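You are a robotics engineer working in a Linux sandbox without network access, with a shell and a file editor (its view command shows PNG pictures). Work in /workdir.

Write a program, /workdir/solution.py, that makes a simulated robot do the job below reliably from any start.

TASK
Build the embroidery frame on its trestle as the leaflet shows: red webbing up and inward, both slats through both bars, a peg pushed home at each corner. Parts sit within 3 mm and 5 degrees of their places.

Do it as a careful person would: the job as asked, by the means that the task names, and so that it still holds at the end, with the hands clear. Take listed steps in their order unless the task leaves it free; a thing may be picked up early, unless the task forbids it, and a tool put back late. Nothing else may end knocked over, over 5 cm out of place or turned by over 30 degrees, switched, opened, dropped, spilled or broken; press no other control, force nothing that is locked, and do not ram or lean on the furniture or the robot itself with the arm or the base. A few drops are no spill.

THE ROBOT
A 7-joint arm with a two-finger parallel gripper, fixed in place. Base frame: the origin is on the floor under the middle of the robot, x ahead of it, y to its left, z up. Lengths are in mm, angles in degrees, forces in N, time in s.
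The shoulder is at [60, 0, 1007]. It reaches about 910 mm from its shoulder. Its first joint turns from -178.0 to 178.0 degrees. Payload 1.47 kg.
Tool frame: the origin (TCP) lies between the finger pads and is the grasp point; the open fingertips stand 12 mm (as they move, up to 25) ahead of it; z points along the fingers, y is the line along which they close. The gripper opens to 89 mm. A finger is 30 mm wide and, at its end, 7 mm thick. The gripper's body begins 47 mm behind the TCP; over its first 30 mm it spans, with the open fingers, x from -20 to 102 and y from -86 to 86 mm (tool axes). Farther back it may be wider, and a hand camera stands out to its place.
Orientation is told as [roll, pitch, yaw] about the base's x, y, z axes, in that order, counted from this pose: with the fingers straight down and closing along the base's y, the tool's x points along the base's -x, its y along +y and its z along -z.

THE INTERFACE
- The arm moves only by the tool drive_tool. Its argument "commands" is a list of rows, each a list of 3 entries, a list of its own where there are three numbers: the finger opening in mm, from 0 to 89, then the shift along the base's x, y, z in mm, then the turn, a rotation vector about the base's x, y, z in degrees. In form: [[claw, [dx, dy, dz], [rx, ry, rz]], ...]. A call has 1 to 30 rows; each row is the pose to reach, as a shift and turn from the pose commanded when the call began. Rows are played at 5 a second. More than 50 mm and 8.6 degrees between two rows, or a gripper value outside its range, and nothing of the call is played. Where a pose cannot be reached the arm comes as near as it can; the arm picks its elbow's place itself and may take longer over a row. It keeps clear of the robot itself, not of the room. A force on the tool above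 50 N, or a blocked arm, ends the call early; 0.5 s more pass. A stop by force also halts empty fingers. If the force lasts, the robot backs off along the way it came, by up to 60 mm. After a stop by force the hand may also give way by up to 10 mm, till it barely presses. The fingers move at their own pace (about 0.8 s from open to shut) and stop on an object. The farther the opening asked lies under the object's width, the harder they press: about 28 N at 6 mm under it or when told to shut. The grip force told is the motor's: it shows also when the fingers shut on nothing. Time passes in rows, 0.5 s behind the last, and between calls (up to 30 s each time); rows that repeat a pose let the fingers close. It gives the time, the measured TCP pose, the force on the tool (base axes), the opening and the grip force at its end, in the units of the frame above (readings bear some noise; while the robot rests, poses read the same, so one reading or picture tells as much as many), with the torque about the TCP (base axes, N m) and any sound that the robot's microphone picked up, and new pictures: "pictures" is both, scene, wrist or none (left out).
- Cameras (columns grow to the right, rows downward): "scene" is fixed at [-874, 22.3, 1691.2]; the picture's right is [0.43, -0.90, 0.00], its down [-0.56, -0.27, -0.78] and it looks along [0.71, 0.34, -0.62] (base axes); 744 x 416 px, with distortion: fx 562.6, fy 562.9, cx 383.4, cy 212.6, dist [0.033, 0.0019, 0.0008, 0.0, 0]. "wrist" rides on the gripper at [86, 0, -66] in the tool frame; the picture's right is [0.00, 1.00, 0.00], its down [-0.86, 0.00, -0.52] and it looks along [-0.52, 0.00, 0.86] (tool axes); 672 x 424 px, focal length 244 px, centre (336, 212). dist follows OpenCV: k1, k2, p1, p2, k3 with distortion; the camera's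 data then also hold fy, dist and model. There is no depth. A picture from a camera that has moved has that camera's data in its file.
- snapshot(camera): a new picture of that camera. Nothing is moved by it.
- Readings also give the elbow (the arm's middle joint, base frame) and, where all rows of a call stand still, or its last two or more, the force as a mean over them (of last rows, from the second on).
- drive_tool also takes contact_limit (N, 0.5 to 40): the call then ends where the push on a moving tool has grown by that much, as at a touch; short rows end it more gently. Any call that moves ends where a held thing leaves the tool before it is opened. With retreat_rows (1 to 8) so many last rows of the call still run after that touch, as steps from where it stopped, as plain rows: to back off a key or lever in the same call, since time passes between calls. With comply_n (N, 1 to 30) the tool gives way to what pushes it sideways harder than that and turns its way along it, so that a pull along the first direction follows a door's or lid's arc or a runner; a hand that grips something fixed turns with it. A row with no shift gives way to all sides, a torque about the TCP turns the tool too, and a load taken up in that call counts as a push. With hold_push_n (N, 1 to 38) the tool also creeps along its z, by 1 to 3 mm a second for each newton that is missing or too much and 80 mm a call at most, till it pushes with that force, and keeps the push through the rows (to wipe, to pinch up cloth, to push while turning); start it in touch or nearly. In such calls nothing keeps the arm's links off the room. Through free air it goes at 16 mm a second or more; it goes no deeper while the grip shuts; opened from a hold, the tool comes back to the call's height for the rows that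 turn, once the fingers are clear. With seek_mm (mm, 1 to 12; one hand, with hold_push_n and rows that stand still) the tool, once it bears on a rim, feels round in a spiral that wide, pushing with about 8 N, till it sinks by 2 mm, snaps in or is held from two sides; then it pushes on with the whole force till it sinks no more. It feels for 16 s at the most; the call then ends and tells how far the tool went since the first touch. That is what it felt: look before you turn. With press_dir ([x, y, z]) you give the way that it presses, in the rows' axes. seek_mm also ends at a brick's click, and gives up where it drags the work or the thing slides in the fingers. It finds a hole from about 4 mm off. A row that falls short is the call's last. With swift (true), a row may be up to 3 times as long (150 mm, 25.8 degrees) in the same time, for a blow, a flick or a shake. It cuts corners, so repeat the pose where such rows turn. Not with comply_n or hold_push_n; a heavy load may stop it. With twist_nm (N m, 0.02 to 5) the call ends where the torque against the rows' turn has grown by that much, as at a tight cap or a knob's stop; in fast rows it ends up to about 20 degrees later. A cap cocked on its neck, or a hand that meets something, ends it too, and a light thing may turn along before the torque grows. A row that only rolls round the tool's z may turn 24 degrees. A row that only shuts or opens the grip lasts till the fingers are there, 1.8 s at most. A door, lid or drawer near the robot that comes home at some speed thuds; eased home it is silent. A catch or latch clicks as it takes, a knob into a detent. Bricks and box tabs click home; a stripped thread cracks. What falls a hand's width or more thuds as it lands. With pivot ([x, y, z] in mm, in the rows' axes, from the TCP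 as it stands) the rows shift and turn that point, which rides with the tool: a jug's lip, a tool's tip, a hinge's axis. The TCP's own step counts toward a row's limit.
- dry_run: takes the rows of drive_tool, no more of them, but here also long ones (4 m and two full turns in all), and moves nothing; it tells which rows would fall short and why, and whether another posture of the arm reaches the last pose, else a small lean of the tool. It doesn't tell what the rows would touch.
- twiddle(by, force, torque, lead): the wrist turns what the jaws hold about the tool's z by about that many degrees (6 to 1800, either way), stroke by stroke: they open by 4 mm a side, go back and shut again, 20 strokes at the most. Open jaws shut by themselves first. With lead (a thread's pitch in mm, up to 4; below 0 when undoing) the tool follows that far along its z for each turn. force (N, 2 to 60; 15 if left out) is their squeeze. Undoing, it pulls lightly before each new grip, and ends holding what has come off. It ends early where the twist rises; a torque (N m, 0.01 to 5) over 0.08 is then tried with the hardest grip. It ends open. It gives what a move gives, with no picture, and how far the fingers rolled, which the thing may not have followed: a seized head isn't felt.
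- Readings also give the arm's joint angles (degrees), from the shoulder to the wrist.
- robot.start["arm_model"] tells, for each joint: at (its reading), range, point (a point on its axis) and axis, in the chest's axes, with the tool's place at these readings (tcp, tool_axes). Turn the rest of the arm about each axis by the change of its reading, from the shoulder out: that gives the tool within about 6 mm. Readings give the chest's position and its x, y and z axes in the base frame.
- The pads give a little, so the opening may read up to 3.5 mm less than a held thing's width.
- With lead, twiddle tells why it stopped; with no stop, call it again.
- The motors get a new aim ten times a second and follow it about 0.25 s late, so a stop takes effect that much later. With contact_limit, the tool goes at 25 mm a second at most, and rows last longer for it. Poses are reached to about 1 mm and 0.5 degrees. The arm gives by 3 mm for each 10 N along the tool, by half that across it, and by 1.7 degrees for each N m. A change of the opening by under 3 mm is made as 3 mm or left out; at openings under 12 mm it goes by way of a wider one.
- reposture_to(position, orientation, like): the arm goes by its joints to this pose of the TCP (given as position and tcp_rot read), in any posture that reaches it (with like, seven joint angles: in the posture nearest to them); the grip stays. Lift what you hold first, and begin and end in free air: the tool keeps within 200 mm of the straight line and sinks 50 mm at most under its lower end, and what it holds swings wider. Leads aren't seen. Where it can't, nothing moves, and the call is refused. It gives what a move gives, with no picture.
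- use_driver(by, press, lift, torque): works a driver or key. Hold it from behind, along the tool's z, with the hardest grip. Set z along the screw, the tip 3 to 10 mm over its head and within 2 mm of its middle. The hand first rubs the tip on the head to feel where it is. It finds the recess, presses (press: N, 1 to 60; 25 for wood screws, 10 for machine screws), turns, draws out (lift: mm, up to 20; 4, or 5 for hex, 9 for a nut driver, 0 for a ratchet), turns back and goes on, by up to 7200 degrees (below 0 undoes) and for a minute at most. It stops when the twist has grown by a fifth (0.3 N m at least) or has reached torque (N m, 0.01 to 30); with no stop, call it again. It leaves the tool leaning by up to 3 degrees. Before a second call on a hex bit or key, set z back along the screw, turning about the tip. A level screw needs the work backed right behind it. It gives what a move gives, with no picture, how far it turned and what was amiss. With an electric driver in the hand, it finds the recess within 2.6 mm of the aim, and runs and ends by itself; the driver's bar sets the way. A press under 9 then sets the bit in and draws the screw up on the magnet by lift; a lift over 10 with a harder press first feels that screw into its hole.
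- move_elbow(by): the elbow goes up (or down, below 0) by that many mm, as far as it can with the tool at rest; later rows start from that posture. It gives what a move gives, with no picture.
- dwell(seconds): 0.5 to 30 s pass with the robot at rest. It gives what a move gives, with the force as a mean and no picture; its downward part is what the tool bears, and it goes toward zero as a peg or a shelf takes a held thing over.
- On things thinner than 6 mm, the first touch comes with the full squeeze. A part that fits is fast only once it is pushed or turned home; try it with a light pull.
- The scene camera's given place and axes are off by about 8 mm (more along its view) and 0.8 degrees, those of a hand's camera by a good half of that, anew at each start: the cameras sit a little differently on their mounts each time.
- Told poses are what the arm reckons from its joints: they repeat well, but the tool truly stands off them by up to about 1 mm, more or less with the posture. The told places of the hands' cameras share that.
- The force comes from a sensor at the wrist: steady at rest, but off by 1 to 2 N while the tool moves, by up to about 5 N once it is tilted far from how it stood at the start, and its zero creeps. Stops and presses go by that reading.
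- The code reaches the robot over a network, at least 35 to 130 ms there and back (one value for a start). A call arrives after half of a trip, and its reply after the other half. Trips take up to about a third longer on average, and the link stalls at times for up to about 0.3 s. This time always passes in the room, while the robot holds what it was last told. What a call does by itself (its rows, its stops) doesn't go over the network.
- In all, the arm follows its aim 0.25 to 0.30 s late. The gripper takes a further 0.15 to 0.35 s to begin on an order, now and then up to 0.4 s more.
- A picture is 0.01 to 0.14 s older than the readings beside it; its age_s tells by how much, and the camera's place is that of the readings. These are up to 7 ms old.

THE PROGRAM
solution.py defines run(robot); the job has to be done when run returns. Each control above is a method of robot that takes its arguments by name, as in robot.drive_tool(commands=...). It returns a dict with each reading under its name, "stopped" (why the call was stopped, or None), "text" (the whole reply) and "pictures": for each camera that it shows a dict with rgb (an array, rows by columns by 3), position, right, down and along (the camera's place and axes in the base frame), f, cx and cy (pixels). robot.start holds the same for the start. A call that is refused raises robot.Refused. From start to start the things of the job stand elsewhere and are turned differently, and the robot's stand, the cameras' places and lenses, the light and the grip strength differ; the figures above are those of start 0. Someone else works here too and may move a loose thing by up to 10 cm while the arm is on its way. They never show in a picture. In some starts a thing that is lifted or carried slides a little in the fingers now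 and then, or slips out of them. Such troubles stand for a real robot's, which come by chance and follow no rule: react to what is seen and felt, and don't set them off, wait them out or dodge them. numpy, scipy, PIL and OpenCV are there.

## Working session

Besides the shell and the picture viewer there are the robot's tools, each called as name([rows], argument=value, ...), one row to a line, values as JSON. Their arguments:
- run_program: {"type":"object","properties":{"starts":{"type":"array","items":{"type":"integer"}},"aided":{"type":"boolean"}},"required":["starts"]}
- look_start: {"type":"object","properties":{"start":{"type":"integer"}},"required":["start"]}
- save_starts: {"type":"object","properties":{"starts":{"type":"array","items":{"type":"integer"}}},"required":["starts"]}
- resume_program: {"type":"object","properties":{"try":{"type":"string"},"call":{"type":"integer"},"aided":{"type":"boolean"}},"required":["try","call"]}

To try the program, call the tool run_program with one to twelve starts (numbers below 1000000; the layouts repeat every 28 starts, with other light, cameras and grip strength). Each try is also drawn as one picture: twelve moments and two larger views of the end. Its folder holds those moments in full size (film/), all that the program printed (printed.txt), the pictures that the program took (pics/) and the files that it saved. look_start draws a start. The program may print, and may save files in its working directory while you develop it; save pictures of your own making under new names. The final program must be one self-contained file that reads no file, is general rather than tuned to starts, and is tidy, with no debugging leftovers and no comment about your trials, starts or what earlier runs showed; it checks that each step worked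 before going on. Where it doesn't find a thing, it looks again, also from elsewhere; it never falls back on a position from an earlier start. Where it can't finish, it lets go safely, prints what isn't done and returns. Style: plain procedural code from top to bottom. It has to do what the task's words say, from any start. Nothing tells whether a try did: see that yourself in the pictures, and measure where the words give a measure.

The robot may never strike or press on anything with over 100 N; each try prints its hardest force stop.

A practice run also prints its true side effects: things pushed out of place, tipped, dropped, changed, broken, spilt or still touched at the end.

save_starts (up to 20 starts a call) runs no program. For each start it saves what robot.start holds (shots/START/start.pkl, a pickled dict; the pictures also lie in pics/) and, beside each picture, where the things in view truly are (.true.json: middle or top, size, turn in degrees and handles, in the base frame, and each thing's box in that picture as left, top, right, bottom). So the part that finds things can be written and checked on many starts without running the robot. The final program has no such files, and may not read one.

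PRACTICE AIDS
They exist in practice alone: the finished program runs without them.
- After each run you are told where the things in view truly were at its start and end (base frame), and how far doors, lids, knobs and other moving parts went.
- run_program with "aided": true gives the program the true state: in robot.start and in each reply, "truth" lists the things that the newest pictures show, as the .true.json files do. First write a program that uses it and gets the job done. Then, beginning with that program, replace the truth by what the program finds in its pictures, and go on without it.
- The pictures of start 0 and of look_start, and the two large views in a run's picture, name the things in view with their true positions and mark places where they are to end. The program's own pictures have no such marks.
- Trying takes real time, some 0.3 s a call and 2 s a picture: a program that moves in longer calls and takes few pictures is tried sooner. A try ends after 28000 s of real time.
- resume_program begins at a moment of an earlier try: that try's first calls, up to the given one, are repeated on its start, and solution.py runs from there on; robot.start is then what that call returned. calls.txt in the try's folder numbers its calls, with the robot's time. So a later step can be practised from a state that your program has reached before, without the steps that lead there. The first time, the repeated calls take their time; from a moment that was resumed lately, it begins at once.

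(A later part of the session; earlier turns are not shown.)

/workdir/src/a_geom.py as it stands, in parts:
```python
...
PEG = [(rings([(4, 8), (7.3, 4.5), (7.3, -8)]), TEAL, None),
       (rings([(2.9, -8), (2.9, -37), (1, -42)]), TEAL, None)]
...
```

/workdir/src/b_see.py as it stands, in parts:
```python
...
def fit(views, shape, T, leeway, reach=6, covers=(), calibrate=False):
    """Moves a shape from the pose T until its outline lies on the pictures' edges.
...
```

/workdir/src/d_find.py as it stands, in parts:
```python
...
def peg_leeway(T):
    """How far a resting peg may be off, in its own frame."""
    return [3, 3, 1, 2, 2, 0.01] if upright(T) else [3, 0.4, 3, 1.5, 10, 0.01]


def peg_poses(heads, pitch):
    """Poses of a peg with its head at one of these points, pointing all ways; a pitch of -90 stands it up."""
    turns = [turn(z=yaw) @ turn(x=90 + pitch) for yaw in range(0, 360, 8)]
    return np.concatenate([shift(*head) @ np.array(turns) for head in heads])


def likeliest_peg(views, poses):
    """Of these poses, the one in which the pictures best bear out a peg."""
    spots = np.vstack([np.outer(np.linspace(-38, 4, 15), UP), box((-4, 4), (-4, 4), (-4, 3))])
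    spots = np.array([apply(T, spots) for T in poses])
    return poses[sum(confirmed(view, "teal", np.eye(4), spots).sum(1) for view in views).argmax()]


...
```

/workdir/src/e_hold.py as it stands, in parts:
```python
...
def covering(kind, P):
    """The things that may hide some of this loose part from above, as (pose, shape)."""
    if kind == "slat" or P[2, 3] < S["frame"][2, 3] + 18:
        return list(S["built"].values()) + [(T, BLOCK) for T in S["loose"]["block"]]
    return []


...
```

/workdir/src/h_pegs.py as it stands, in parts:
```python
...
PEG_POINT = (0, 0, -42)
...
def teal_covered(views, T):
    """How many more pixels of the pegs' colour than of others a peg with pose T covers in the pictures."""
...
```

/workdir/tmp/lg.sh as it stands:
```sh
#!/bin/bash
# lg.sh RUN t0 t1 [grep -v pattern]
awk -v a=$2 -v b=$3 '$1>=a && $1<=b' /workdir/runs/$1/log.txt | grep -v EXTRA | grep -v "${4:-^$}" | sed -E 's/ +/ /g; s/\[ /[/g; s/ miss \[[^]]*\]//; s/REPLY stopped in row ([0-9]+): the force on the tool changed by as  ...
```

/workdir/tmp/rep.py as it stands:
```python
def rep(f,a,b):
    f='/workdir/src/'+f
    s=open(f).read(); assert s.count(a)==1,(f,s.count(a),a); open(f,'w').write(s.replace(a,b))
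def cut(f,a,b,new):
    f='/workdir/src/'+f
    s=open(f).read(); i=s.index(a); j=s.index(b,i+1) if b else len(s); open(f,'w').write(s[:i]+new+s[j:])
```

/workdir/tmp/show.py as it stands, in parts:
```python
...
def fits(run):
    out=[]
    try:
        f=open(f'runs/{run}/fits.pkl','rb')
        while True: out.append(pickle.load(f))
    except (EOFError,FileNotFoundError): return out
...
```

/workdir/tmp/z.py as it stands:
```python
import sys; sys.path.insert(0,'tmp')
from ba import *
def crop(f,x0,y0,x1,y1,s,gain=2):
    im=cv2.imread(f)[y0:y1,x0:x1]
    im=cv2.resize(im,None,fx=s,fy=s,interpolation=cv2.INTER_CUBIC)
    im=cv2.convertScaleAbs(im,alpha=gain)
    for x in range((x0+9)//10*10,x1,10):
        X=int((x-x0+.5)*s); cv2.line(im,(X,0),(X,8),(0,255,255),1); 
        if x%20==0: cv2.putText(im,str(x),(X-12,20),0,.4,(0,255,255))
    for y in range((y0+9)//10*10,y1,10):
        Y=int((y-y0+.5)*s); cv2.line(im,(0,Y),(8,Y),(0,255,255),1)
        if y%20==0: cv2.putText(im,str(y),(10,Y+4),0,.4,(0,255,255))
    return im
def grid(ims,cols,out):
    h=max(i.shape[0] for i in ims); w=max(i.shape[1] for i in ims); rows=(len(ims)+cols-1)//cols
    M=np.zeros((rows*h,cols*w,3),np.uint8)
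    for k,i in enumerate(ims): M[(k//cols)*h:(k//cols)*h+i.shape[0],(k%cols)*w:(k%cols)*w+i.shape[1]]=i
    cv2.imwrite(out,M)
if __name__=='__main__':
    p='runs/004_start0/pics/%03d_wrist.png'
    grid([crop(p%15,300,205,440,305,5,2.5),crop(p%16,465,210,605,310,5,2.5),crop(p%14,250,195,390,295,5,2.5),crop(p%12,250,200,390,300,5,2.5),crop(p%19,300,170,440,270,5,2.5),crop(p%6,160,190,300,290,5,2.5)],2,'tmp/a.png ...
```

```bash
cd /workdir && ls src && wc -l src/* && cat mk.sh && cat tmp/t7.py
```

```text
a_geom.py
b_see.py
c_arm.py
d_find.py
e_hold.py
f_bars.py
g_slats.py
h_pegs.py
y_run.py
z_debug.py
  152 src/a_geom.py
  269 src/b_see.py
  236 src/c_arm.py
  255 src/d_find.py
  131 src/e_hold.py
   87 src/f_bars.py
  161 src/g_slats.py
  283 src/h_pegs.py
   89 src/y_run.py
  103 src/z_debug.py
 1766 total
#!/bin/bash
# mk.sh [final]: builds solution.py
cd /workdir
if [ "$1" = final ]; then cat src/[a-y]_*.py > solution.py; else cat src/[a-z]_*.py > solution.py; fi
python3 -m py_compile solution.py && wc -l solution.py
exec(open('/workdir/tmp/dev.py').read())
import re
def load(run,i):
    d=pickle.load(open('/workdir/runs/%s/v%03d.pkl'%(run,i),'rb'))
    S.update(d.pop('S')); d['rgb']=d['rgb'].astype(np.float32)/125; d['id']=i
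    S['built']={n:(T,SHAPES[n.split()[-1]]) for n,(T,_) in S['built'].items()}
    return d
def err(T):
    m=(T@[0,0,-17,1])[:3]; ts=[t for t in S['truth'] if t['name']=='corner peg']
    if not ts: return 'no truth'
    t=min(ts,key=lambda t:np.linalg.norm(m-t['centre']))
    return '%4.1f mm %3.0f deg (tilt %d)'%(np.linalg.norm(m-t['centre']),np.degrees(np.arccos(T[2,2]))-t['tilt'],t['tilt'])
for d in sorted(glob.glob('runs/02[1-8]_start*')+glob.glob('runs/03?_start*')):
    run=os.path.basename(d); looks=[]
    if not os.path.exists(d+'/log.txt'): continue
    for line in open(d+'/log.txt'):
        m=re.match(r'\s*(\d+) look (\d+)',line)
        if m: looks.append(int(m[2]))
        m=re.match(r'\s*(\d+)\s+triangulated \[(.*?)\] \[(.*?)\]',line)
        if m and os.path.exists('runs/%s/v%03d.pkl'%(run,looks[-1])):
            a,b=[np.array(x.split(),float) for x in (m[2],m[3])]
            v1=load(run,looks[-2]); v2=load(run,looks[-1]); look_from=lambda *x: v2
            P=S['frame']@shift(*a[:3])@turn(*a[3:]); old=S['frame']@shift(*b[:3])@turn(*b[3:])
            t=time.time(); T=triangulate_peg(v1,P)
            print(run,m[1],'old',err(old),'| new',err(T),'%.1fs'%(time.time()-t))
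```

```bash
cd /workdir && grep -n "def triangulate_peg" -A75 src/*.py | cut -c1-170 | sed 's/^src\/[a-z_]*.py[-:]//' ; grep -n "def peg_poses" -A25 src/*.py | sed 's/^src\/[a-z_]*.py[-:]//'; grep -n "def teal_covered" -A25 src/*.py | sed 's/^src\/[a-z_]*.py[-:]//'
```

```text
78:def triangulate_peg(view, P):
79-    """The pose of a peg that may lean or lie on other things, from this picture and one from the side."""
80-    pixel, table = project(view, P, [[0, 0, 0]]), S["frame"][2, 3]
81-    heads = [on_plane(view, pixel, table + z)[0] for z in np.arange(7.5, 105, 4)]
82-    inward = S["frame"][:3, 3] - heads[5]
83-    views = [view, look_from(heads[5] + turn(z=heading(inward))[:3, 0] * 70 + [0, 0, 180])]
84-    P, share = fit(views, PEG, P, peg_leeway(P), reach=4, covers=covering("peg", P))
85-    if share < 0.75:
86-        fits = []
87-        for pitch in range(-90, 50, 15):
88-            poses = peg_poses(heads, pitch)
89-            T = likeliest_peg(views, poses[(poses @ [*PEG_POINT, 1])[:, 2] > table - 4])
90-            fits.append(fit(views, PEG, T, [4, 4, 4, 8, 8, 0.01], reach=6))
91-        T, better = max(fits, key=lambda result: teal_covered(views, result[0]) * (0.5 + result[1]))
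92-        P = T if better > max(0.45, share) else P
93-    return P
94-
95-
96-def inspect_peg(P):
97-    """The peg near pose P as seen from close above it."""
98-    set_claw(89)
99-    view = look_from(P[:3, 3] + [0, 0, 190])
100-    for i, old in enumerate(S["loose"]["block"]):
101-        T, share = fit([view], BLOCK, old, [3, 3, 0.5, 0.1, 0.1, 2])
102-        S["loose"]["block"][i] = T if share > 0.6 else old
103-    seen = sorted(find_pegs(view), key=lambda T: apart(T, P)[0])
104-    S["loose"]["peg"] = seen + [T for T in S["loose"]["peg"] if apart(T, P)[0] > 1
105-                                and all(apart(T, other)[0] > 14 for other in seen)]
106-    if not seen:
107-        raise Mishap("the peg is no longer where it was")
108-    P, share = fit([view], PEG, seen[0], peg_leeway(seen[0]), reach=4)
109-    if share < 0.7 or on_trestle(P) or any(apart(P, T)[0] < 40 for T in S["failed"]):
110-        P = triangulate_peg(view, P)
111-    S["loose"]["peg"][0] = P
112-    return P
113-
114-
115-def plan_rake(P):
116-    """Where the shut fingers begin and end to push a peg along its length, and where that leaves the peg."""
117-    room, plans = above_table(obstacles(but=P)), []
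118-    stances = [(180, 0, 0), (180, 15, 0), (180, 30, 0), (0, 0, 0), (0, -15, 0)]
119-    stances += [(yaw, 0, roll) for yaw in (0, 180) for roll in (-28, 28)]
120-    for (way, rear), distance in itertools.product(((1, -42), (-1, 8)), (40, 70, 110)):
121-        toward = heading(way * P[:3, 2])
122-        forward = turn(z=toward)[:3, 0]
123-        goal = shift(*forward * distance) @ P
124-        swept = blocks([(shift(*forward * along) @ P, PEG) for along in np.linspace(0, distance, 5)])
125-        if clearance(swept, room) < -3 or (inv(S["frame"]) @ goal)[1, 3] < -150:
126-            continue
127-        then = distance / 40 + plan_peg(goal, P)[0]
128-        for (yaw, tilt, roll), aside in itertools.product(stances, range(-9, 10, 3)):
129-            point = apply(P, [0, 0, rear]) + apply(turn(z=toward), [-22, aside, 0])
130-            start = low_grasp(point, 5.5, toward + yaw, tilt, 0, roll=roll)
131-            poses = [shift(*forward * along) @ start for along in np.linspace(0, distance + abs(rear) + 5, 4)]
132-            fault = max(crowding(T, 0, room, 2) for T in poses) + tried_before(start)
133-            if fault < 20:
134-                plans.append((then + fault + abs(tilt + roll) / 30 + abs(aside) / 6, [start, poses[-1]],
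135-                              (start, poses[-1], goal)))
136-    plan = easiest(plans)[1]
137-    if plan is None:
138-        raise Mishap("a peg is out of reach")
139-    return plan
140-
141-
142-def rake_peg(P):
143-    """Pushes a peg that is too hemmed in to be gripped to a better place."""
144-    start, end, goal = plan_rake(P)
145-    S["failed"].append(start)
146-    set_claw(0)
147-    travel(shift(z=HOVER) @ start)
148-    move(start, limit=4, step=3)
149-    if apart(S["tool"], start)[0] > 3.5:
150-        raise Mishap("the fingers met something beside the peg")
151-    move(end, limit=5, step=5)
152-    withdraw(0)
153-    S["loose"]["peg"] = [goal if T is P else T for T in S["loose"]["peg"]]
181:def peg_poses(heads, pitch):
182-    """Poses of a peg with its head at one of these points, pointing all ways; a pitch of -90 stands it up."""
183-    turns = [turn(z=yaw) @ turn(x=90 + pitch) for yaw in range(0, 360, 8)]
184-    return np.concatenate([shift(*head) @ np.array(turns) for head in heads])
185-
186-
187-def likeliest_peg(views, poses):
188-    """Of these poses, the one in which the pictures best bear out a peg."""
189-    spots = np.vstack([np.outer(np.linspace(-38, 4, 15), UP), box((-4, 4), (-4, 4), (-4, 3))])
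190-    spots = np.array([apply(T, spots) for T in poses])
191-    return poses[sum(confirmed(view, "teal", np.eye(4), spots).sum(1) for view in views).argmax()]
192-
193-
194-def find_pegs(view):
195-    """The loose pegs that a picture shows, lying or standing in a hole, the clearest first."""
196-    placed = [thing for name, thing in S["built"].items() if name in PEG_NAMES.values()]
197-    teal = colours(view)["teal"] & (hidden(view, S["fixed"][3:] + placed) == 0)
198-    teal, found = cv2.morphologyEx(teal.astype(np.uint8), cv2.MORPH_CLOSE, np.ones((3, 3))), []
199-    holes = [apply(T, [0, y, 32]) for T in S["loose"]["block"] for y in (-67.5, -22.5, 22.5, 67.5)]
200-    for _ in range(12):
201-        depth = cv2.GaussianBlur(cv2.distanceTransform(teal, cv2.DIST_L2, 5), (0, 0), 1)
202-        pixel = np.array(np.unravel_index(depth.argmax(), depth.shape)[::-1])
203-        head = on_plane(view, pixel[None], S["frame"][2, 3] + 7.5)[0]
204-        scale = view["f"] / apply(inv(camera(view)), head)[2]
205-        if depth.max() < max(0.9, 2.5 * scale):
206-            break
67:def teal_covered(views, T):
68-    """How many more pixels of the pegs' colour than of others a peg with pose T covers in the pictures."""
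69-    total = 0
70-    for view in views:
71-        mask = np.zeros(view["rgb"].shape[:2], np.uint8)
72-        for corners, _, _ in PEG:
73-            paint(mask, view, T, corners)
74-        total += (2 * colours(view)["teal"][mask > hidden(view)] - 1).sum()
75-    return total
76-
77-
78-def triangulate_peg(view, P):
79-    """The pose of a peg that may lean or lie on other things, from this picture and one from the side."""
80-    pixel, table = project(view, P, [[0, 0, 0]]), S["frame"][2, 3]
81-    heads = [on_plane(view, pixel, table + z)[0] for z in np.arange(7.5, 105, 4)]
82-    inward = S["frame"][:3, 3] - heads[5]
83-    views = [view, look_from(heads[5] + turn(z=heading(inward))[:3, 0] * 70 + [0, 0, 180])]
84-    P, share = fit(views, PEG, P, peg_leeway(P), reach=4, covers=covering("peg", P))
85-    if share < 0.75:
86-        fits = []
87-        for pitch in range(-90, 50, 15):
88-            poses = peg_poses(heads, pitch)
89-            T = likeliest_peg(views, poses[(poses @ [*PEG_POINT, 1])[:, 2] > table - 4])
90-            fits.append(fit(views, PEG, T, [4, 4, 4, 8, 8, 0.01], reach=6))
91-        T, better = max(fits, key=lambda result: teal_covered(views, result[0]) * (0.5 + result[1]))
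92-        P = T if better > max(0.45, share) else P
```

```bash
cd /workdir && cp -r src src_030 && python3 - <<'E'
exec(open('/workdir/tmp/rep.py').read())
import glob
f=[x for x in glob.glob('src/*.py') if 'def triangulate_peg' in open(x).read()][0]
print(f)
s=open(f).read()
a=s.index("    P, share = fit(views, PEG, P, peg_leeway(P), reach=4, covers=covering(\"peg\", P))\n    if share < 0.75:")
b=s.index("def inspect_peg")
new='''    fits = [fit(views, PEG, P, peg_leeway(P), reach=4, covers=covering("peg", P))]
    for pitch in range(-90, 50, 15) if fits[0][1] < 0.9 else ():
        poses = peg_poses(heads, pitch)
        T = likeliest_peg(views, poses[(poses @ [*PEG_POINT, 1])[:, 2] > table - 4])
        T, share = fit(views, PEG, T, [4, 4, 4, 8, 8, 0.01], reach=6)
        if share > max(0.45, fits[0][1]):
            fits.append((T, share))
    return max(fits, key=lambda result: teal_covered(views, result[0]) * (0.5 + result[1]))[0]


'''
open(f,'w').write(s[:a]+new+s[b:])
E
cat tmp/dev.py | head -20; ./mk.sh; time python3 tmp/t7.py > tmp/t7.out 2>&1; wc -l tmp/t7.out; awk '{print}' tmp/t7.out | cut -c1-110 | head -70
```

```text
src/h_pegs.py
import sys,json,glob,pickle,time,os
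sys.path.insert(0,'/workdir/tmp')
import numpy as np, cv2
from z import grid
np.set_printoptions(precision=2,suppress=True,linewidth=170)
src=''.join(open(f).read() for f in sorted(glob.glob('/workdir/src/[a-y]_*.py')))
exec(compile(src,'all','exec'))
S['mount']=np.eye(4)
NOM=np.eye(4); NOM[:3,:3]=np.array([[0,1,0],[-.8563,0,-.5164],[-.5164,0,.8563]]).T; NOM[:3,:3]=Rotation.from_matrix(NOM[:3,:3]).as_matrix(); NOM[:3,3]=[86.3,0,-66.3]
def lv(f,gap=89):
    j=json.load(open(f.replace('.png','.json'))); j['rgb']=cv2.imread(f)[...,::-1].copy()
    v=make_view(j,None,gap)
    if 'wrist' in f: v['tool']=v['told']@inv(NOM)
    v['raw']=j['rgb'][...,::-1].copy(); v['name']=f
    return v
def draw(v,items,s=2,gain=1.4,covers=()):
    im=cv2.resize(cv2.convertScaleAbs(v['raw'],alpha=gain),None,fx=s,fy=s,interpolation=cv2.INTER_CUBIC)
    for T,shape in items:
        pts,px,n,k,sz=outline(v,T,shape,hidden(v,covers))[:5]
        if not len(px): continue
1764 solution.py
64 tmp/t7.out
021_start34 829 old  0.6 mm   0 deg (tilt 90) | new  0.6 mm   0 deg (tilt 90) 0.1s
021_start34 863 old  0.5 mm   0 deg (tilt 90) | new  0.5 mm   0 deg (tilt 90) 0.1s
021_start34 896 old  0.6 mm   0 deg (tilt 90) | new  0.6 mm   0 deg (tilt 90) 0.1s
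021_start34 927 old  0.5 mm   0 deg (tilt 90) | new  0.5 mm   0 deg (tilt 90) 0.1s
021_start34 960 old  0.6 mm   0 deg (tilt 90) | new  0.7 mm  -0 deg (tilt 90) 0.1s
021_start34 991 old  0.5 mm   0 deg (tilt 90) | new  0.6 mm   0 deg (tilt 90) 0.1s
021_start34 1023 old  0.6 mm   0 deg (tilt 90) | new  0.6 mm   0 deg (tilt 90) 0.1s
021_start34 1054 old  0.6 mm   0 deg (tilt 90) | new  0.6 mm   0 deg (tilt 90) 0.1s
021_start34 1085 old  0.6 mm   0 deg (tilt 90) | new  0.6 mm  -0 deg (tilt 90) 0.1s
021_start34 1117 old  0.5 mm   0 deg (tilt 90) | new  0.5 mm   0 deg (tilt 90) 0.1s
021_start34 1151 old  0.5 mm   0 deg (tilt 90) | new  0.5 mm   0 deg (tilt 90) 0.1s
021_start34 1178 old  0.7 mm  -0 deg (tilt 90) | new  0.7 mm  -0 deg (tilt 90) 0.1s
022_start34 844 old 28.6 mm  31 deg (tilt 59) | new 28.6 mm  31 deg (tilt 59) 0.6s
022_start34 901 old 16.3 mm -41 deg (tilt 59) | new 16.9 mm -55 deg (tilt 59) 0.7s
022_start34 929 old  6.8 mm  31 deg (tilt 59) | new  7.9 mm  74 deg (tilt 59) 0.7s
022_start34 986 old 15.7 mm  31 deg (tilt 59) | new 17.6 mm -56 deg (tilt 59) 0.7s
022_start34 1045 old 14.1 mm -45 deg (tilt 59) | new 15.5 mm -57 deg (tilt 59) 0.7s
022_start34 1074 old 15.9 mm  31 deg (tilt 59) | new 15.9 mm -43 deg (tilt 59) 0.7s
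022_start34 1103 old 30.6 mm  31 deg (tilt 59) | new 14.3 mm -44 deg (tilt 59) 0.7s
022_start34 1133 old 16.0 mm  31 deg (tilt 59) | new 13.5 mm -46 deg (tilt 59) 0.7s
022_start34 1218 old 15.8 mm  31 deg (tilt 59) | new 15.7 mm  31 deg (tilt 59) 0.7s
023_start28 703 old  0.7 mm  -0 deg (tilt 90) | new  0.7 mm   0 deg (tilt 90) 0.1s
023_start28 731 old  0.7 mm  -0 deg (tilt 90) | new  0.7 mm  -0 deg (tilt 90) 0.1s
023_start28 773 old  1.0 mm   0 deg (tilt 90) | new  0.9 mm   0 deg (tilt 90) 0.1s
023_start28 796 old  1.0 mm  -0 deg (tilt 90) | new  1.1 mm   0 deg (tilt 90) 0.0s
023_start28 820 old  0.5 mm  -0 deg (tilt 90) | new  0.6 mm  -0 deg (tilt 90) 0.0s
023_start28 842 old  0.9 mm   0 deg (tilt 90) | new  0.9 mm   0 deg (tilt 90) 0.0s
023_start28 865 old  0.8 mm  -0 deg (tilt 90) | new  0.8 mm   0 deg (tilt 90) 0.0s
023_start28 888 old  0.9 mm  -0 deg (tilt 90) | new  0.9 mm   0 deg (tilt 90) 0.1s
023_start28 909 old  0.9 mm   0 deg (tilt 90) | new  0.9 mm   0 deg (tilt 90) 0.0s
023_start28 930 old  1.0 mm   1 deg (tilt 90) | new  0.9 mm   1 deg (tilt 90) 0.0s
023_start28 951 old  1.0 mm   0 deg (tilt 90) | new  1.1 mm   0 deg (tilt 90) 0.0s
023_start29 500 old  1.1 mm  -0 deg (tilt 90) | new  1.1 mm  -0 deg (tilt 90) 0.0s
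023_start29 536 old  0.8 mm  -0 deg (tilt 90) | new  0.8 mm  -0 deg (tilt 90) 0.0s
023_start29 576 old  0.7 mm   0 deg (tilt 90) | new  0.7 mm   0 deg (tilt 90) 0.0s
023_start29 607 old  0.8 mm   0 deg (tilt 90) | new  0.8 mm   0 deg (tilt 90) 0.0s
023_start29 644 old  0.9 mm   0 deg (tilt 90) | new  0.9 mm   0 deg (tilt 90) 0.1s
023_start29 675 old  1.0 mm  -0 deg (tilt 90) | new  0.9 mm  -0 deg (tilt 90) 0.1s
023_start29 706 old  1.0 mm   0 deg (tilt 90) | new  1.0 mm   0 deg (tilt 90) 0.0s
023_start29 736 old  1.0 mm   0 deg (tilt 90) | new  1.0 mm   0 deg (tilt 90) 0.0s
023_start29 773 old  1.0 mm   0 deg (tilt 90) | new  1.0 mm   0 deg (tilt 90) 0.0s
023_start29 805 old  1.1 mm   0 deg (tilt 90) | new  1.1 mm   0 deg (tilt 90) 0.0s
023_start29 842 old  0.9 mm   0 deg (tilt 90) | new  0.9 mm   0 deg (tilt 90) 0.0s
023_start29 869 old  1.1 mm   0 deg (tilt 90) | new  1.0 mm   0 deg (tilt 90) 0.0s
023_start32 588 old  1.8 mm  -1 deg (tilt 90) | new  1.9 mm   5 deg (tilt 90) 0.7s
023_start42 450 old  1.0 mm   0 deg (tilt 90) | new  1.0 mm   0 deg (tilt 90) 0.1s
024_start28 718 old  0.6 mm   0 deg (tilt 90) | new  0.6 mm   0 deg (tilt 90) 0.1s
024_start28 745 old  0.5 mm   0 deg (tilt 90) | new  0.5 mm   0 deg (tilt 90) 0.1s
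024_start28 771 old  0.4 mm   0 deg (tilt 90) | new  0.4 mm   0 deg (tilt 90) 0.1s
024_start28 798 old  0.8 mm  -0 deg (tilt 90) | new  0.7 mm  -0 deg (tilt 90) 0.1s
024_start28 824 old  0.5 mm   0 deg (tilt 90) | new  0.5 mm   0 deg (tilt 90) 0.1s
024_start28 851 old  0.7 mm  -0 deg (tilt 90) | new  0.7 mm  -0 deg (tilt 90) 0.1s
024_start28 878 old  0.5 mm   0 deg (tilt 90) | new  0.6 mm   0 deg (tilt 90) 0.1s
024_start28 906 old  0.5 mm   0 deg (tilt 90) | new  0.5 mm   0 deg (tilt 90) 0.1s
024_start28 934 old  0.4 mm   1 deg (tilt 90) | new  0.4 mm   1 deg (tilt 90) 0.1s
024_start28 964 old  0.6 mm   0 deg (tilt 90) | new  0.6 mm   0 deg (tilt 90) 0.1s
024_start28 992 old  0.5 mm   0 deg (tilt 90) | new  0.5 mm   0 deg (tilt 90) 0.1s
025_start31 308 old  1.1 mm  -0 deg (tilt 90) | new  1.1 mm  -0 deg (tilt 90) 0.1s
025_start31 618 old  1.6 mm   2 deg (tilt 110) | new  1.6 mm   3 deg (tilt 110) 0.7s
027_start47 854 old  0.7 mm   0 deg (tilt 90) | new  0.7 mm   0 deg (tilt 90) 0.1s
027_start47 973 old  1.1 mm  -1 deg (tilt 90) | new  1.2 mm  -1 deg (tilt 90) 0.1s
030_start27 448 old  5.7 mm -14 deg (tilt 19) | new  0.3 mm   1 deg (tilt 19) 0.7s
030_start27 543 old  1.2 mm   0 deg (tilt 19) | new  0.8 mm  -0 deg (tilt 19) 0.7s
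030_start27 641 old  0.8 mm   0 deg (tilt 90) | new  0.8 mm   0 deg (tilt 90) 0.6s
real	0m13.009s
user	0m12.587s
sys	0m0.232s
```

```bash
cd /workdir; cat tmp/drops.json; ls tmp/resume.txt 2>&1; ./mk.sh
```

```text
{}
ls: cannot access 'tmp/resume.txt': No such file or directory
1764 solution.py
```

run_program(starts=[55,83,72,74,49], aided=true)

```text
start 55: the program ran to its end; ended at 558 s after 321 calls; force stops 0; side effects: none; picture: runs/031_start55/film.png
truly, at the start (base frame, mm): frame bar middle [224.0, 396.0, 755.0], turned 10.0 degrees; frame slat middle [-283.0, 493.0, 755.0], turned 108.0 degrees; frame bar middle [331.0, 442.0, 755.0], turned -1.0 degrees; frame slat middle [-222.0, 512.0, 755.0], turned 108.0 degrees; corner peg middle [437.0, 278.0, 764.0], turned -54.0 degrees; corner peg middle [399.0, 360.0, 764.0], turned 91.0 degrees; corner peg middle [526.0, 472.0, 747.0], turned 138.0 degrees; corner peg middle [422.0, 489.0, 747.0], turned -116.0 degrees; slat rest middle [-252.0, 503.0, 746.0], turned 18.0 degrees
truly, at the end (base frame, mm): frame bar middle [155.0, 436.0, 789.0], turned 180.0 degrees; frame slat middle [50.0, 536.0, 787.0], turned -180.0 degrees; frame bar middle [-55.0, 436.0, 789.0], turned 0.0 degrees; frame slat middle [49.0, 336.0, 787.0], turned 0.0 degrees; corner peg middle [-60.0, 336.0, 793.0], turned 36.0 degrees; corner peg middle [159.0, 336.0, 793.0], turned 11.0 degrees; corner peg middle [-59.0, 536.0, 793.0], turned -121.0 degrees; corner peg middle [160.0, 536.0, 793.0], turned -64.0 degrees; leaflet middle [113.0, 745.0, 873.0], turned 5.0 degrees; slat rest middle [-252.0, 503.0, 746.0], turned 18.0 degrees; corner peg block middle [427.0, 343.0, 755.0],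 turned -18.0 degrees
Trying again: the bar is no longer where it was
The frame is built.
calls 322 looks 83 cpu 40 ['41']

start 83: the program ran to its end; ended at 618 s after 355 calls; force stops 0; side effects: none; picture: runs/031_start83/film.png
truly, at the start (base frame, mm): frame bar middle [224.0, 396.0, 755.0], turned 10.0 degrees; frame slat middle [-283.0, 493.0, 755.0], turned 108.0 degrees; frame bar middle [331.0, 442.0, 755.0], turned -1.0 degrees; frame slat middle [-222.0, 512.0, 755.0], turned 108.0 degrees; corner peg middle [437.0, 278.0, 764.0], turned -54.0 degrees; corner peg middle [399.0, 360.0, 764.0], turned 91.0 degrees; corner peg middle [526.0, 472.0, 747.0], turned 138.0 degrees; corner peg middle [422.0, 489.0, 747.0], turned -116.0 degrees; leaflet middle [113.0, 745.0, 873.0], turned 5.0 degrees; slat rest middle [-252.0, 503.0, 746.0], turned 18.0 degrees
truly, at the end (base frame, mm): frame bar middle [155.0, 436.0, 789.0], turned -180.0 degrees; frame slat middle [50.0, 537.0, 787.0], turned 180.0 degrees; frame bar middle [-55.0, 436.0, 789.0], turned 0.0 degrees; frame slat middle [50.0, 337.0, 787.0], turned 0.0 degrees; corner peg middle [160.0, 337.0, 793.0], turned 24.0 degrees; corner peg middle [-60.0, 337.0, 793.0], turned 46.0 degrees; corner peg middle [-59.0, 537.0, 793.0], turned -55.0 degrees; corner peg middle [160.0, 537.0, 793.0], turned -71.0 degrees; leaflet middle [113.0, 745.0, 873.0], turned 5.0 degrees; slat rest middle [-252.0, 503.0, 746.0], turned 18.0 degrees; corner peg block middle [427.0, 343.0, 755.0], turned -18.0 degrees
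Trying again: the bar has slipped out of the fingers
Trying again: the peg is no longer where it was
The frame is built.
calls 356 looks 91 cpu 42 ['48', '453']

start 72: the program ran to its end; ended at 630 s after 339 calls; force stops 0; side effects: none; picture: runs/031_start72/film.png
truly, at the start (base frame, mm): frame bar middle [475.0, 365.0, 755.0], turned -43.0 degrees; frame slat middle [79.0, 712.0, 755.0], turned 41.0 degrees; frame bar middle [537.0, 321.0, 755.0], turned -41.0 degrees; frame slat middle [121.0, 665.0, 755.0], turned 41.0 degrees; corner peg middle [499.0, 104.0, 747.0], turned -154.0 degrees; corner peg middle [603.0, 146.0, 747.0], turned 151.0 degrees; corner peg middle [630.0, 264.0, 770.0], turned -38.0 degrees; corner peg middle [708.0, 164.0, 747.0], turned 163.0 degrees; slat rest middle [100.0, 688.0, 746.0], turned -49.0 degrees
truly, at the end (base frame, mm): frame bar middle [269.0, 560.0, 789.0], turned -45.0 degrees; frame slat middle [414.0, 556.0, 787.0], turned 135.0 degrees; frame bar middle [418.0, 411.0, 789.0], turned 135.0 degrees; frame slat middle [273.0, 415.0, 787.0], turned -45.0 degrees; corner peg middle [337.0, 634.0, 793.0], turned -134.0 degrees; corner peg middle [195.0, 493.0, 793.0], turned 111.0 degrees; corner peg middle [492.0, 479.0, 793.0], turned -164.0 degrees; corner peg middle [351.0, 337.0, 793.0], turned -8.0 degrees; slat rest middle [100.0, 689.0, 746.0], turned -49.0 degrees; leaflet middle [640.0, 669.0, 873.0], turned -30.0 degrees; corner peg block middle [616.0, 246.0, 755.0], turned -38.0 degrees
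The frame is built.
calls 340 looks 84 cpu 49 []

start 74: the program ran to its end; ended at 570 s after 321 calls; force stops 0; side effects: none; picture: runs/031_start74/film.png
truly, at the start (base frame, mm): frame bar middle [441.0, 289.0, 755.0], turned -41.0 degrees; frame slat middle [60.0, 677.0, 755.0], turned 36.0 degrees; frame bar middle [516.0, 259.0, 755.0], turned -49.0 degrees; frame slat middle [98.0, 625.0, 755.0], turned 36.0 degrees; corner peg middle [580.0, 57.0, 747.0], turned 108.0 degrees; corner peg middle [629.0, 210.0, 770.0], turned -52.0 degrees; corner peg middle [664.0, 238.0, 770.0], turned -52.0 degrees; corner peg middle [513.0, 161.0, 747.0], turned 2.0 degrees
truly, at the end (base frame, mm): frame bar middle [383.0, 375.0, 789.0], turned 135.0 degrees; frame slat middle [380.0, 521.0, 787.0], turned 135.0 degrees; frame bar middle [234.0, 524.0, 789.0], turned -45.0 degrees; frame slat middle [238.0, 379.0, 787.0], turned -45.0 degrees; corner peg middle [161.0, 457.0, 793.0], turned 60.0 degrees; corner peg middle [457.0, 443.0, 793.0], turned -124.0 degrees; corner peg middle [302.0, 599.0, 793.0], turned 30.0 degrees; corner peg middle [316.0, 302.0, 793.0], turned -86.0 degrees; slat rest middle [79.0, 651.0, 746.0], turned -54.0 degrees; leaflet middle [609.0, 619.0, 873.0], turned -33.0 degrees
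Trying again: the bar has slipped out of the fingers
Trying again: the peg has slipped out of the fingers
The frame is built.
calls 321 looks 82 cpu 36 ['50', '496']

start 49: the program ran to its end; ended at 1119 s after 636 calls; force stops 0; side effects: none; picture: runs/031_start49/film.png
truly, at the start (base frame, mm): frame bar middle [476.0, 312.0, 755.0], turned 142.0 degrees; frame slat middle [92.0, 684.0, 755.0], turned 70.0 degrees; frame bar middle [548.0, 280.0, 755.0], turned -45.0 degrees; frame slat middle [152.0, 663.0, 755.0], turned 70.0 degrees; corner peg middle [538.0, 120.0, 747.0], turned -115.0 degrees; corner peg middle [695.0, 183.0, 747.0], turned 129.0 degrees; corner peg middle [626.0, 251.0, 770.0], turned -51.0 degrees; corner peg middle [743.0, 358.0, 747.0], turned 84.0 degrees; corner peg block middle [608.0, 237.0, 755.0], turned -51.0 degrees
truly, at the end (base frame, mm): frame bar middle [418.0, 411.0, 789.0], turned 135.0 degrees; frame slat middle [414.0, 557.0, 787.0], turned 135.0 degrees; frame bar middle [269.0, 560.0, 789.0], turned -45.0 degrees; frame slat middle [273.0, 415.0, 787.0], turned -45.0 degrees; corner peg middle [352.0, 315.0, 747.0], turned -105.0 degrees; corner peg middle [337.0, 635.0, 793.0], turned -149.0 degrees; corner peg middle [491.0, 479.0, 793.0], turned -77.0 degrees; corner peg middle [350.0, 337.0, 793.0], turned 0.0 degrees; corner peg block middle [608.0, 237.0, 755.0], turned -51.0 degrees
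Trying again: the bar has slipped out of the fingers
Trying again: no loose bar is to be seen
Trying again: the peg has slipped out of the fingers
Trying again: the peg is no longer where it was
Trying again: the peg is no longer where it was
Trying again: the peg is no longer where it was
Trying again: the peg is no longer where it was
Trying again: the peg is no longer where it was
Trying again: the peg is no longer where it was
Trying again: the peg is no longer where it was
Trying again: the peg is no longer where it was
Trying again: the peg is no longer where it was
Trying again: the peg is no longer where it was
Trying again: the peg is no longer where it was
Trying again: the peg is no longer where it was
Not seen in place: near left peg.
calls 637 looks 198 cpu 106 ['51', '329', '707', '936', '953', '970', '986', '1003', '1019', '1036', '1052', '1069', '1085', '1101', '1117']
```

```bash
cd /workdir && W=170 tmp/lg.sh 031_start49 620 990 | grep -v "^ *[0-9]* *\(drive\|travel\|move\)" | head -90; ls runs/031_start49 | head -20
```

```text
 621 look 128 tool [-65.57 100.29 150.25 0.09 -0.37 -179.95] gap 34.1
 621 fit slat [128] share 1.00 [-0.52 100.24 48.68 -0.12 0.13 179.99] moved [0.6 0.32 0.17 -0. 0.33 0.07]
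 621 fit trestle [128] share 0.92 [-0.03 0.14 0.87 -0. 0. 0.04] moved [-0.03 0.14 0.87 -0. 0. 0.04]
 623 claw 89 88.9 F [-0.3 -0.1 -0.4]
 623 easiest 0.02 of 90
 627 reposture [329.74 -99.65 279.2 ] [21 -17 -2 137 22 34 -42] like off 1.0
 628 look 129 tool [329.53 -99.3 279.1 24.58 24.13 -87.78] gap 88.9
 628 find_parts ('block',) [[363, 12, 15, 0, 0, 174]]
 628 find_pegs () [[386, 203, 8, 46, 97, 97], [365, 34, 47, 0, 0, 45], [464, 51, 8, 7, 124, 124], [380, -126, 8, 78, -54, -54]]
 628 plan_peg 5.6 [386. 203. 8. 46. 97. 97.] ((27, 15, False), 'tilt 36', 'skew 0')
 628 plan_peg 0.0 [365. 34. 47. 0. -0. 45.] ((27, 15, True), 'tilt 0', 'skew -0')
 628 plan_peg 4.4 [464. 51. 8. 7. 124. 124.] ((27, 15, False), 'tilt 12', 'skew 0')
 628 plan_peg 1.3 [380. -126. 8. 78. -54. -54.] ((27, 15, np.True_), 'tilt 18', 'skew -0')
 629 claw 89 88.9 F [-0.4 -0.2 -0.5]
 629 easiest 1.34 of 90
 633 reposture [333.68 9.77 135.43] [3 18 27 119 -57 29 81] like off 2.0
 634 look 130 tool [333.68 9.62 135.43 37.68 13.61 -136.72] gap 88.9
 634 fit block [130] share 0.99 [362.81 11.93 14.86 0.1 0.07 173.62] moved [0.17 -0.24 0.13 0. 0. -0.06]
 634 find_pegs () [[365, 34, 47, 0, 0, 45], [386, 203, 8, 46, 97, 97], [464, 52, 8, 7, 124, 124]]
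 634 fit peg [130] share 1.00 [365.07 34.35 46.86 0.03 -0.08 45.05] moved [-0. 0. 0.01 0. 0.01 0. ]
 634 plan_peg 0.0 [365. 34. 47. 0. -0. 45.] ((27, 15, True), 'tilt 0', 'skew 0')
 635 claw 27 26.8 F [-0.6 -0.1 -0.5]
 638 reposture [364.62 34.66 150.79] [23 33 2 85 -1 63 -27] like off 1.0
 639 look 131 tool [364.76 34.38 150.79 0.33 -0.06 -83.05] gap 26.8
 639 fit peg [131] share 1.00 [364.88 33.38 46.92 0.1 -0.18 45.05] moved [-0.82 -0.56 0.06 0.02 -0.12 -0. ]
 643 look 132 tool [364.6 33.52 98.79 -0.29 -0.1 -82.55] gap 26.8
 643 fit peg [132] share 1.00 [365.04 33.14 46.99 0.18 -0.14 45.05] moved [-0.06 -0.28 0.07 0.09 0. -0. ]
 647 claw 0 14.8 F [-0.2 -0.2 -0.1]
 647 PICKED peg 1
 648 easiest 0.21 of 96
 651 reposture [109.4 119.57 173.14] [48 42 0 65 0 72 18] like off 1.0
 653 look 133 tool [110.22 119.68 134.64 -0.11 0.3 -105.35] gap 14.8
 653 fit peg [133] share 0.94 [109.48 119.86 116.59 0.26 0.18 -105.35] moved [0.43 -0.67 0.04 0.15 0.45 0. ]
 656 look 134 tool [110.31 99.96 131.32 -0.12 0.3 -104.85] gap 14.8
 656 fit peg [134] share 1.00 [109.58 100.14 113.21 0.54 -0.1 -104.85] moved [-0.02 0.01 -0.06 0.34 0.04 -0. ]
 656 fit bar [134] share 0.92 [108.76 -0.86 47.94 0.01 0.02 179.99] moved [1.24 0.86 -0.06 0.01 -0.01 -0.01]
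 664 claw 27 26.5 F [0. 0.1 -0.3]
 665 easiest 0.05 of 36
 666 claw 0 0.0 F [-0.4 -0.1 -0.3]
 670 reposture [109.98 100.33 172.92] [49 38 -2 73 2 70 -103] like off 1.0
 671 look 135 tool [110.01 99.37 146.92 -0.13 -0.19 14.65] gap 0.0
 671 see_peg (1, 1) -0.6
 677 TOUCH row 19
 678 look 136 tool [110.08 98.6 146.32 -0.15 0.01 15.15] gap 0.0
 678 see_peg (1, 1) -0.7
 681 claw 89 88.9 F [0.1 -0.2 -0.2]
 681 easiest 0.02 of 90
 684 reposture [330.31 -100.07 278.9 ] [21 -17 -3 136 23 34 -42] like off 1.0
 684 look 137 tool [329.6 -99.23 279. 24.45 24.39 -87.51] gap 88.9
 684 find_parts ('block',) [[363, 12, 15, 0, 0, 174]]
 684 find_pegs () [[386, 203, 8, 46, 97, 97], [464, 52, 8, 7, 124, 124], [380, -126, 8, 78, -54, -54]]
 684 plan_peg 5.6 [386. 203. 8. 46. 97. 97.] ((27, 15, False), 'tilt 36', 'skew -0')
 684 plan_peg 4.4 [464. 52. 8. 7. 124. 124.] ((27, 15, False), 'tilt 12', 'skew 0')
 684 plan_peg 1.3 [380. -126. 8. 78. -54. -54.] ((27, 15, np.True_), 'tilt 18', 'skew -0')
 686 claw 89 88.9 F [-0.5 -0.3 -0.4]
 686 easiest 1.61 of 89
 688 reposture [399.4 -160.48 96.3 ] [5 8 -3 135 51 40 -115] like off 5.0
 689 look 138 tool [399.12 -160.34 96.6 16.18 28.01 -58.22] gap 88.9
 689 fit block [138] share 0.53 [362.52 12.13 14.69 0.1 0.08 173.66] moved [0.52 -0.37 0.01 -0. 0. -0.03]
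 689 find_pegs () [[464, 52, 8, 7, 124, 124], [379, -126, 8, 78, -55, -55]]
 689 fit peg [138] share 1.00 [379.19 -125.74 7.7 77.74 -54.7 -54.51] moved [-0.02 -0.01 0.01 0.08 -0.03 0. ]
 689 plan_peg 1.3 [379. -126. 8. 78. -55. -55.] ((27, 15, np.True_), 'tilt 18', 'skew 0')
 691 claw 27 26.8 F [-0.2 -0.2 -0.5]
 694 reposture [376.8 -126.22 113.82] [19 5 -1 136 -26 28 -114] like off 2.0
 694 look 139 tool [377.08 -126.51 113.62 3.32 -17.86 19.41] gap 26.8
 694 fit peg [139] share 1.00 [379.87 -126.16 7.7 77.83 -54.63 -54.39] moved [0.63 -0.01 -0.49 0.05 0.14 -0. ]
 698 look 140 tool [377.98 -126.59 62.02 3.01 -18.22 19.54] gap 26.8
 698 fit peg [140] share 0.96 [380.11 -126.33 7.69 77.64 -54.56 -54.51] moved [0.24 -0.01 -0.17 -0.19 -0.07 0. ]
 702 TOUCH row 12
 703 claw 0 14.8 F [-0.7 -0.4 0.3]
 703 PICKED peg 2
 705 easiest 1.49 of 65
 707 REPLY the held thing left the tool; the commanded pose is now the measured one | clock: 707.4 position: [555.5, 348.9, 961.8] tcp_rot: [17.2, 10.6, -38.9] ft_force: 
 707 HEARD thud
 707 MISHAP the peg has slipped out of the fingers
 709 claw 10.0 9.9 F [0. 0.1 -0.4]
 712 claw 89 88.9 F [-0.2 -0.1 -0.4]
 712 easiest 0.83 of 90
 716 reposture [-20.01 -54.07 178.92] [70 3 1 128 -43 38 87] like off 1.0
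 717 look 141 tool [-20.15 -54.07 178.92 32.25 18.69 -116.32] gap 88.9
 717 see_peg (1, 1) -0.4
 717 fit trestle [141] share 0.97 [0.09 0.04 -0.12 -0. -0. -0.03] moved [0.09 0.04 -0.12 -0. -0. -0.03]
 717 fit bar [141] share 0.93 [109.85 0.43 47.79 -0.16 0.01 179.98] moved [0.23 -0.44 -0.09 0. 0.1 0.01]
 717 out_of_place right bar 0.44670200143031025
 717 fit trestle [141] share 0.97 [0.09 0.04 -0.12 -0. -0. -0.03] moved [0.09 0.04 -0.12 -0. -0. -0.03]
 717 fit bar [141] share 0.78 [-110.29 0.25 47.74 0.09 -0.04 0.05] moved [-0.38 0.16 -0.14 0.09 -0.04 0.08]
 717 out_of_place left bar 0.6000007738047035
 717 fit trestle [141] share 0.97 [0.09 0.04 -0.12 -0. -0. -0.03] moved [0.09 0.04 -0.12 -0. -0. -0.03]
 717 fit slat [141] share 1.00 [-0.61 -99.66 47.83 -0.04 -0.11 0.03] moved [-0.65 0.29 -0.05 -0.04 -0.11 0.06]
 717 out_of_place near slat 0.6717517006698017
calls.txt
film
film.png
fits.pkl
log.txt
pics
printed.txt
solution.py
v001.pkl
v002.pkl
v003.pkl
v004.pkl
v005.pkl
v006.pkl
v007.pkl
v008.pkl
v009.pkl
v010.pkl
v011.pkl
v012.pkl
```

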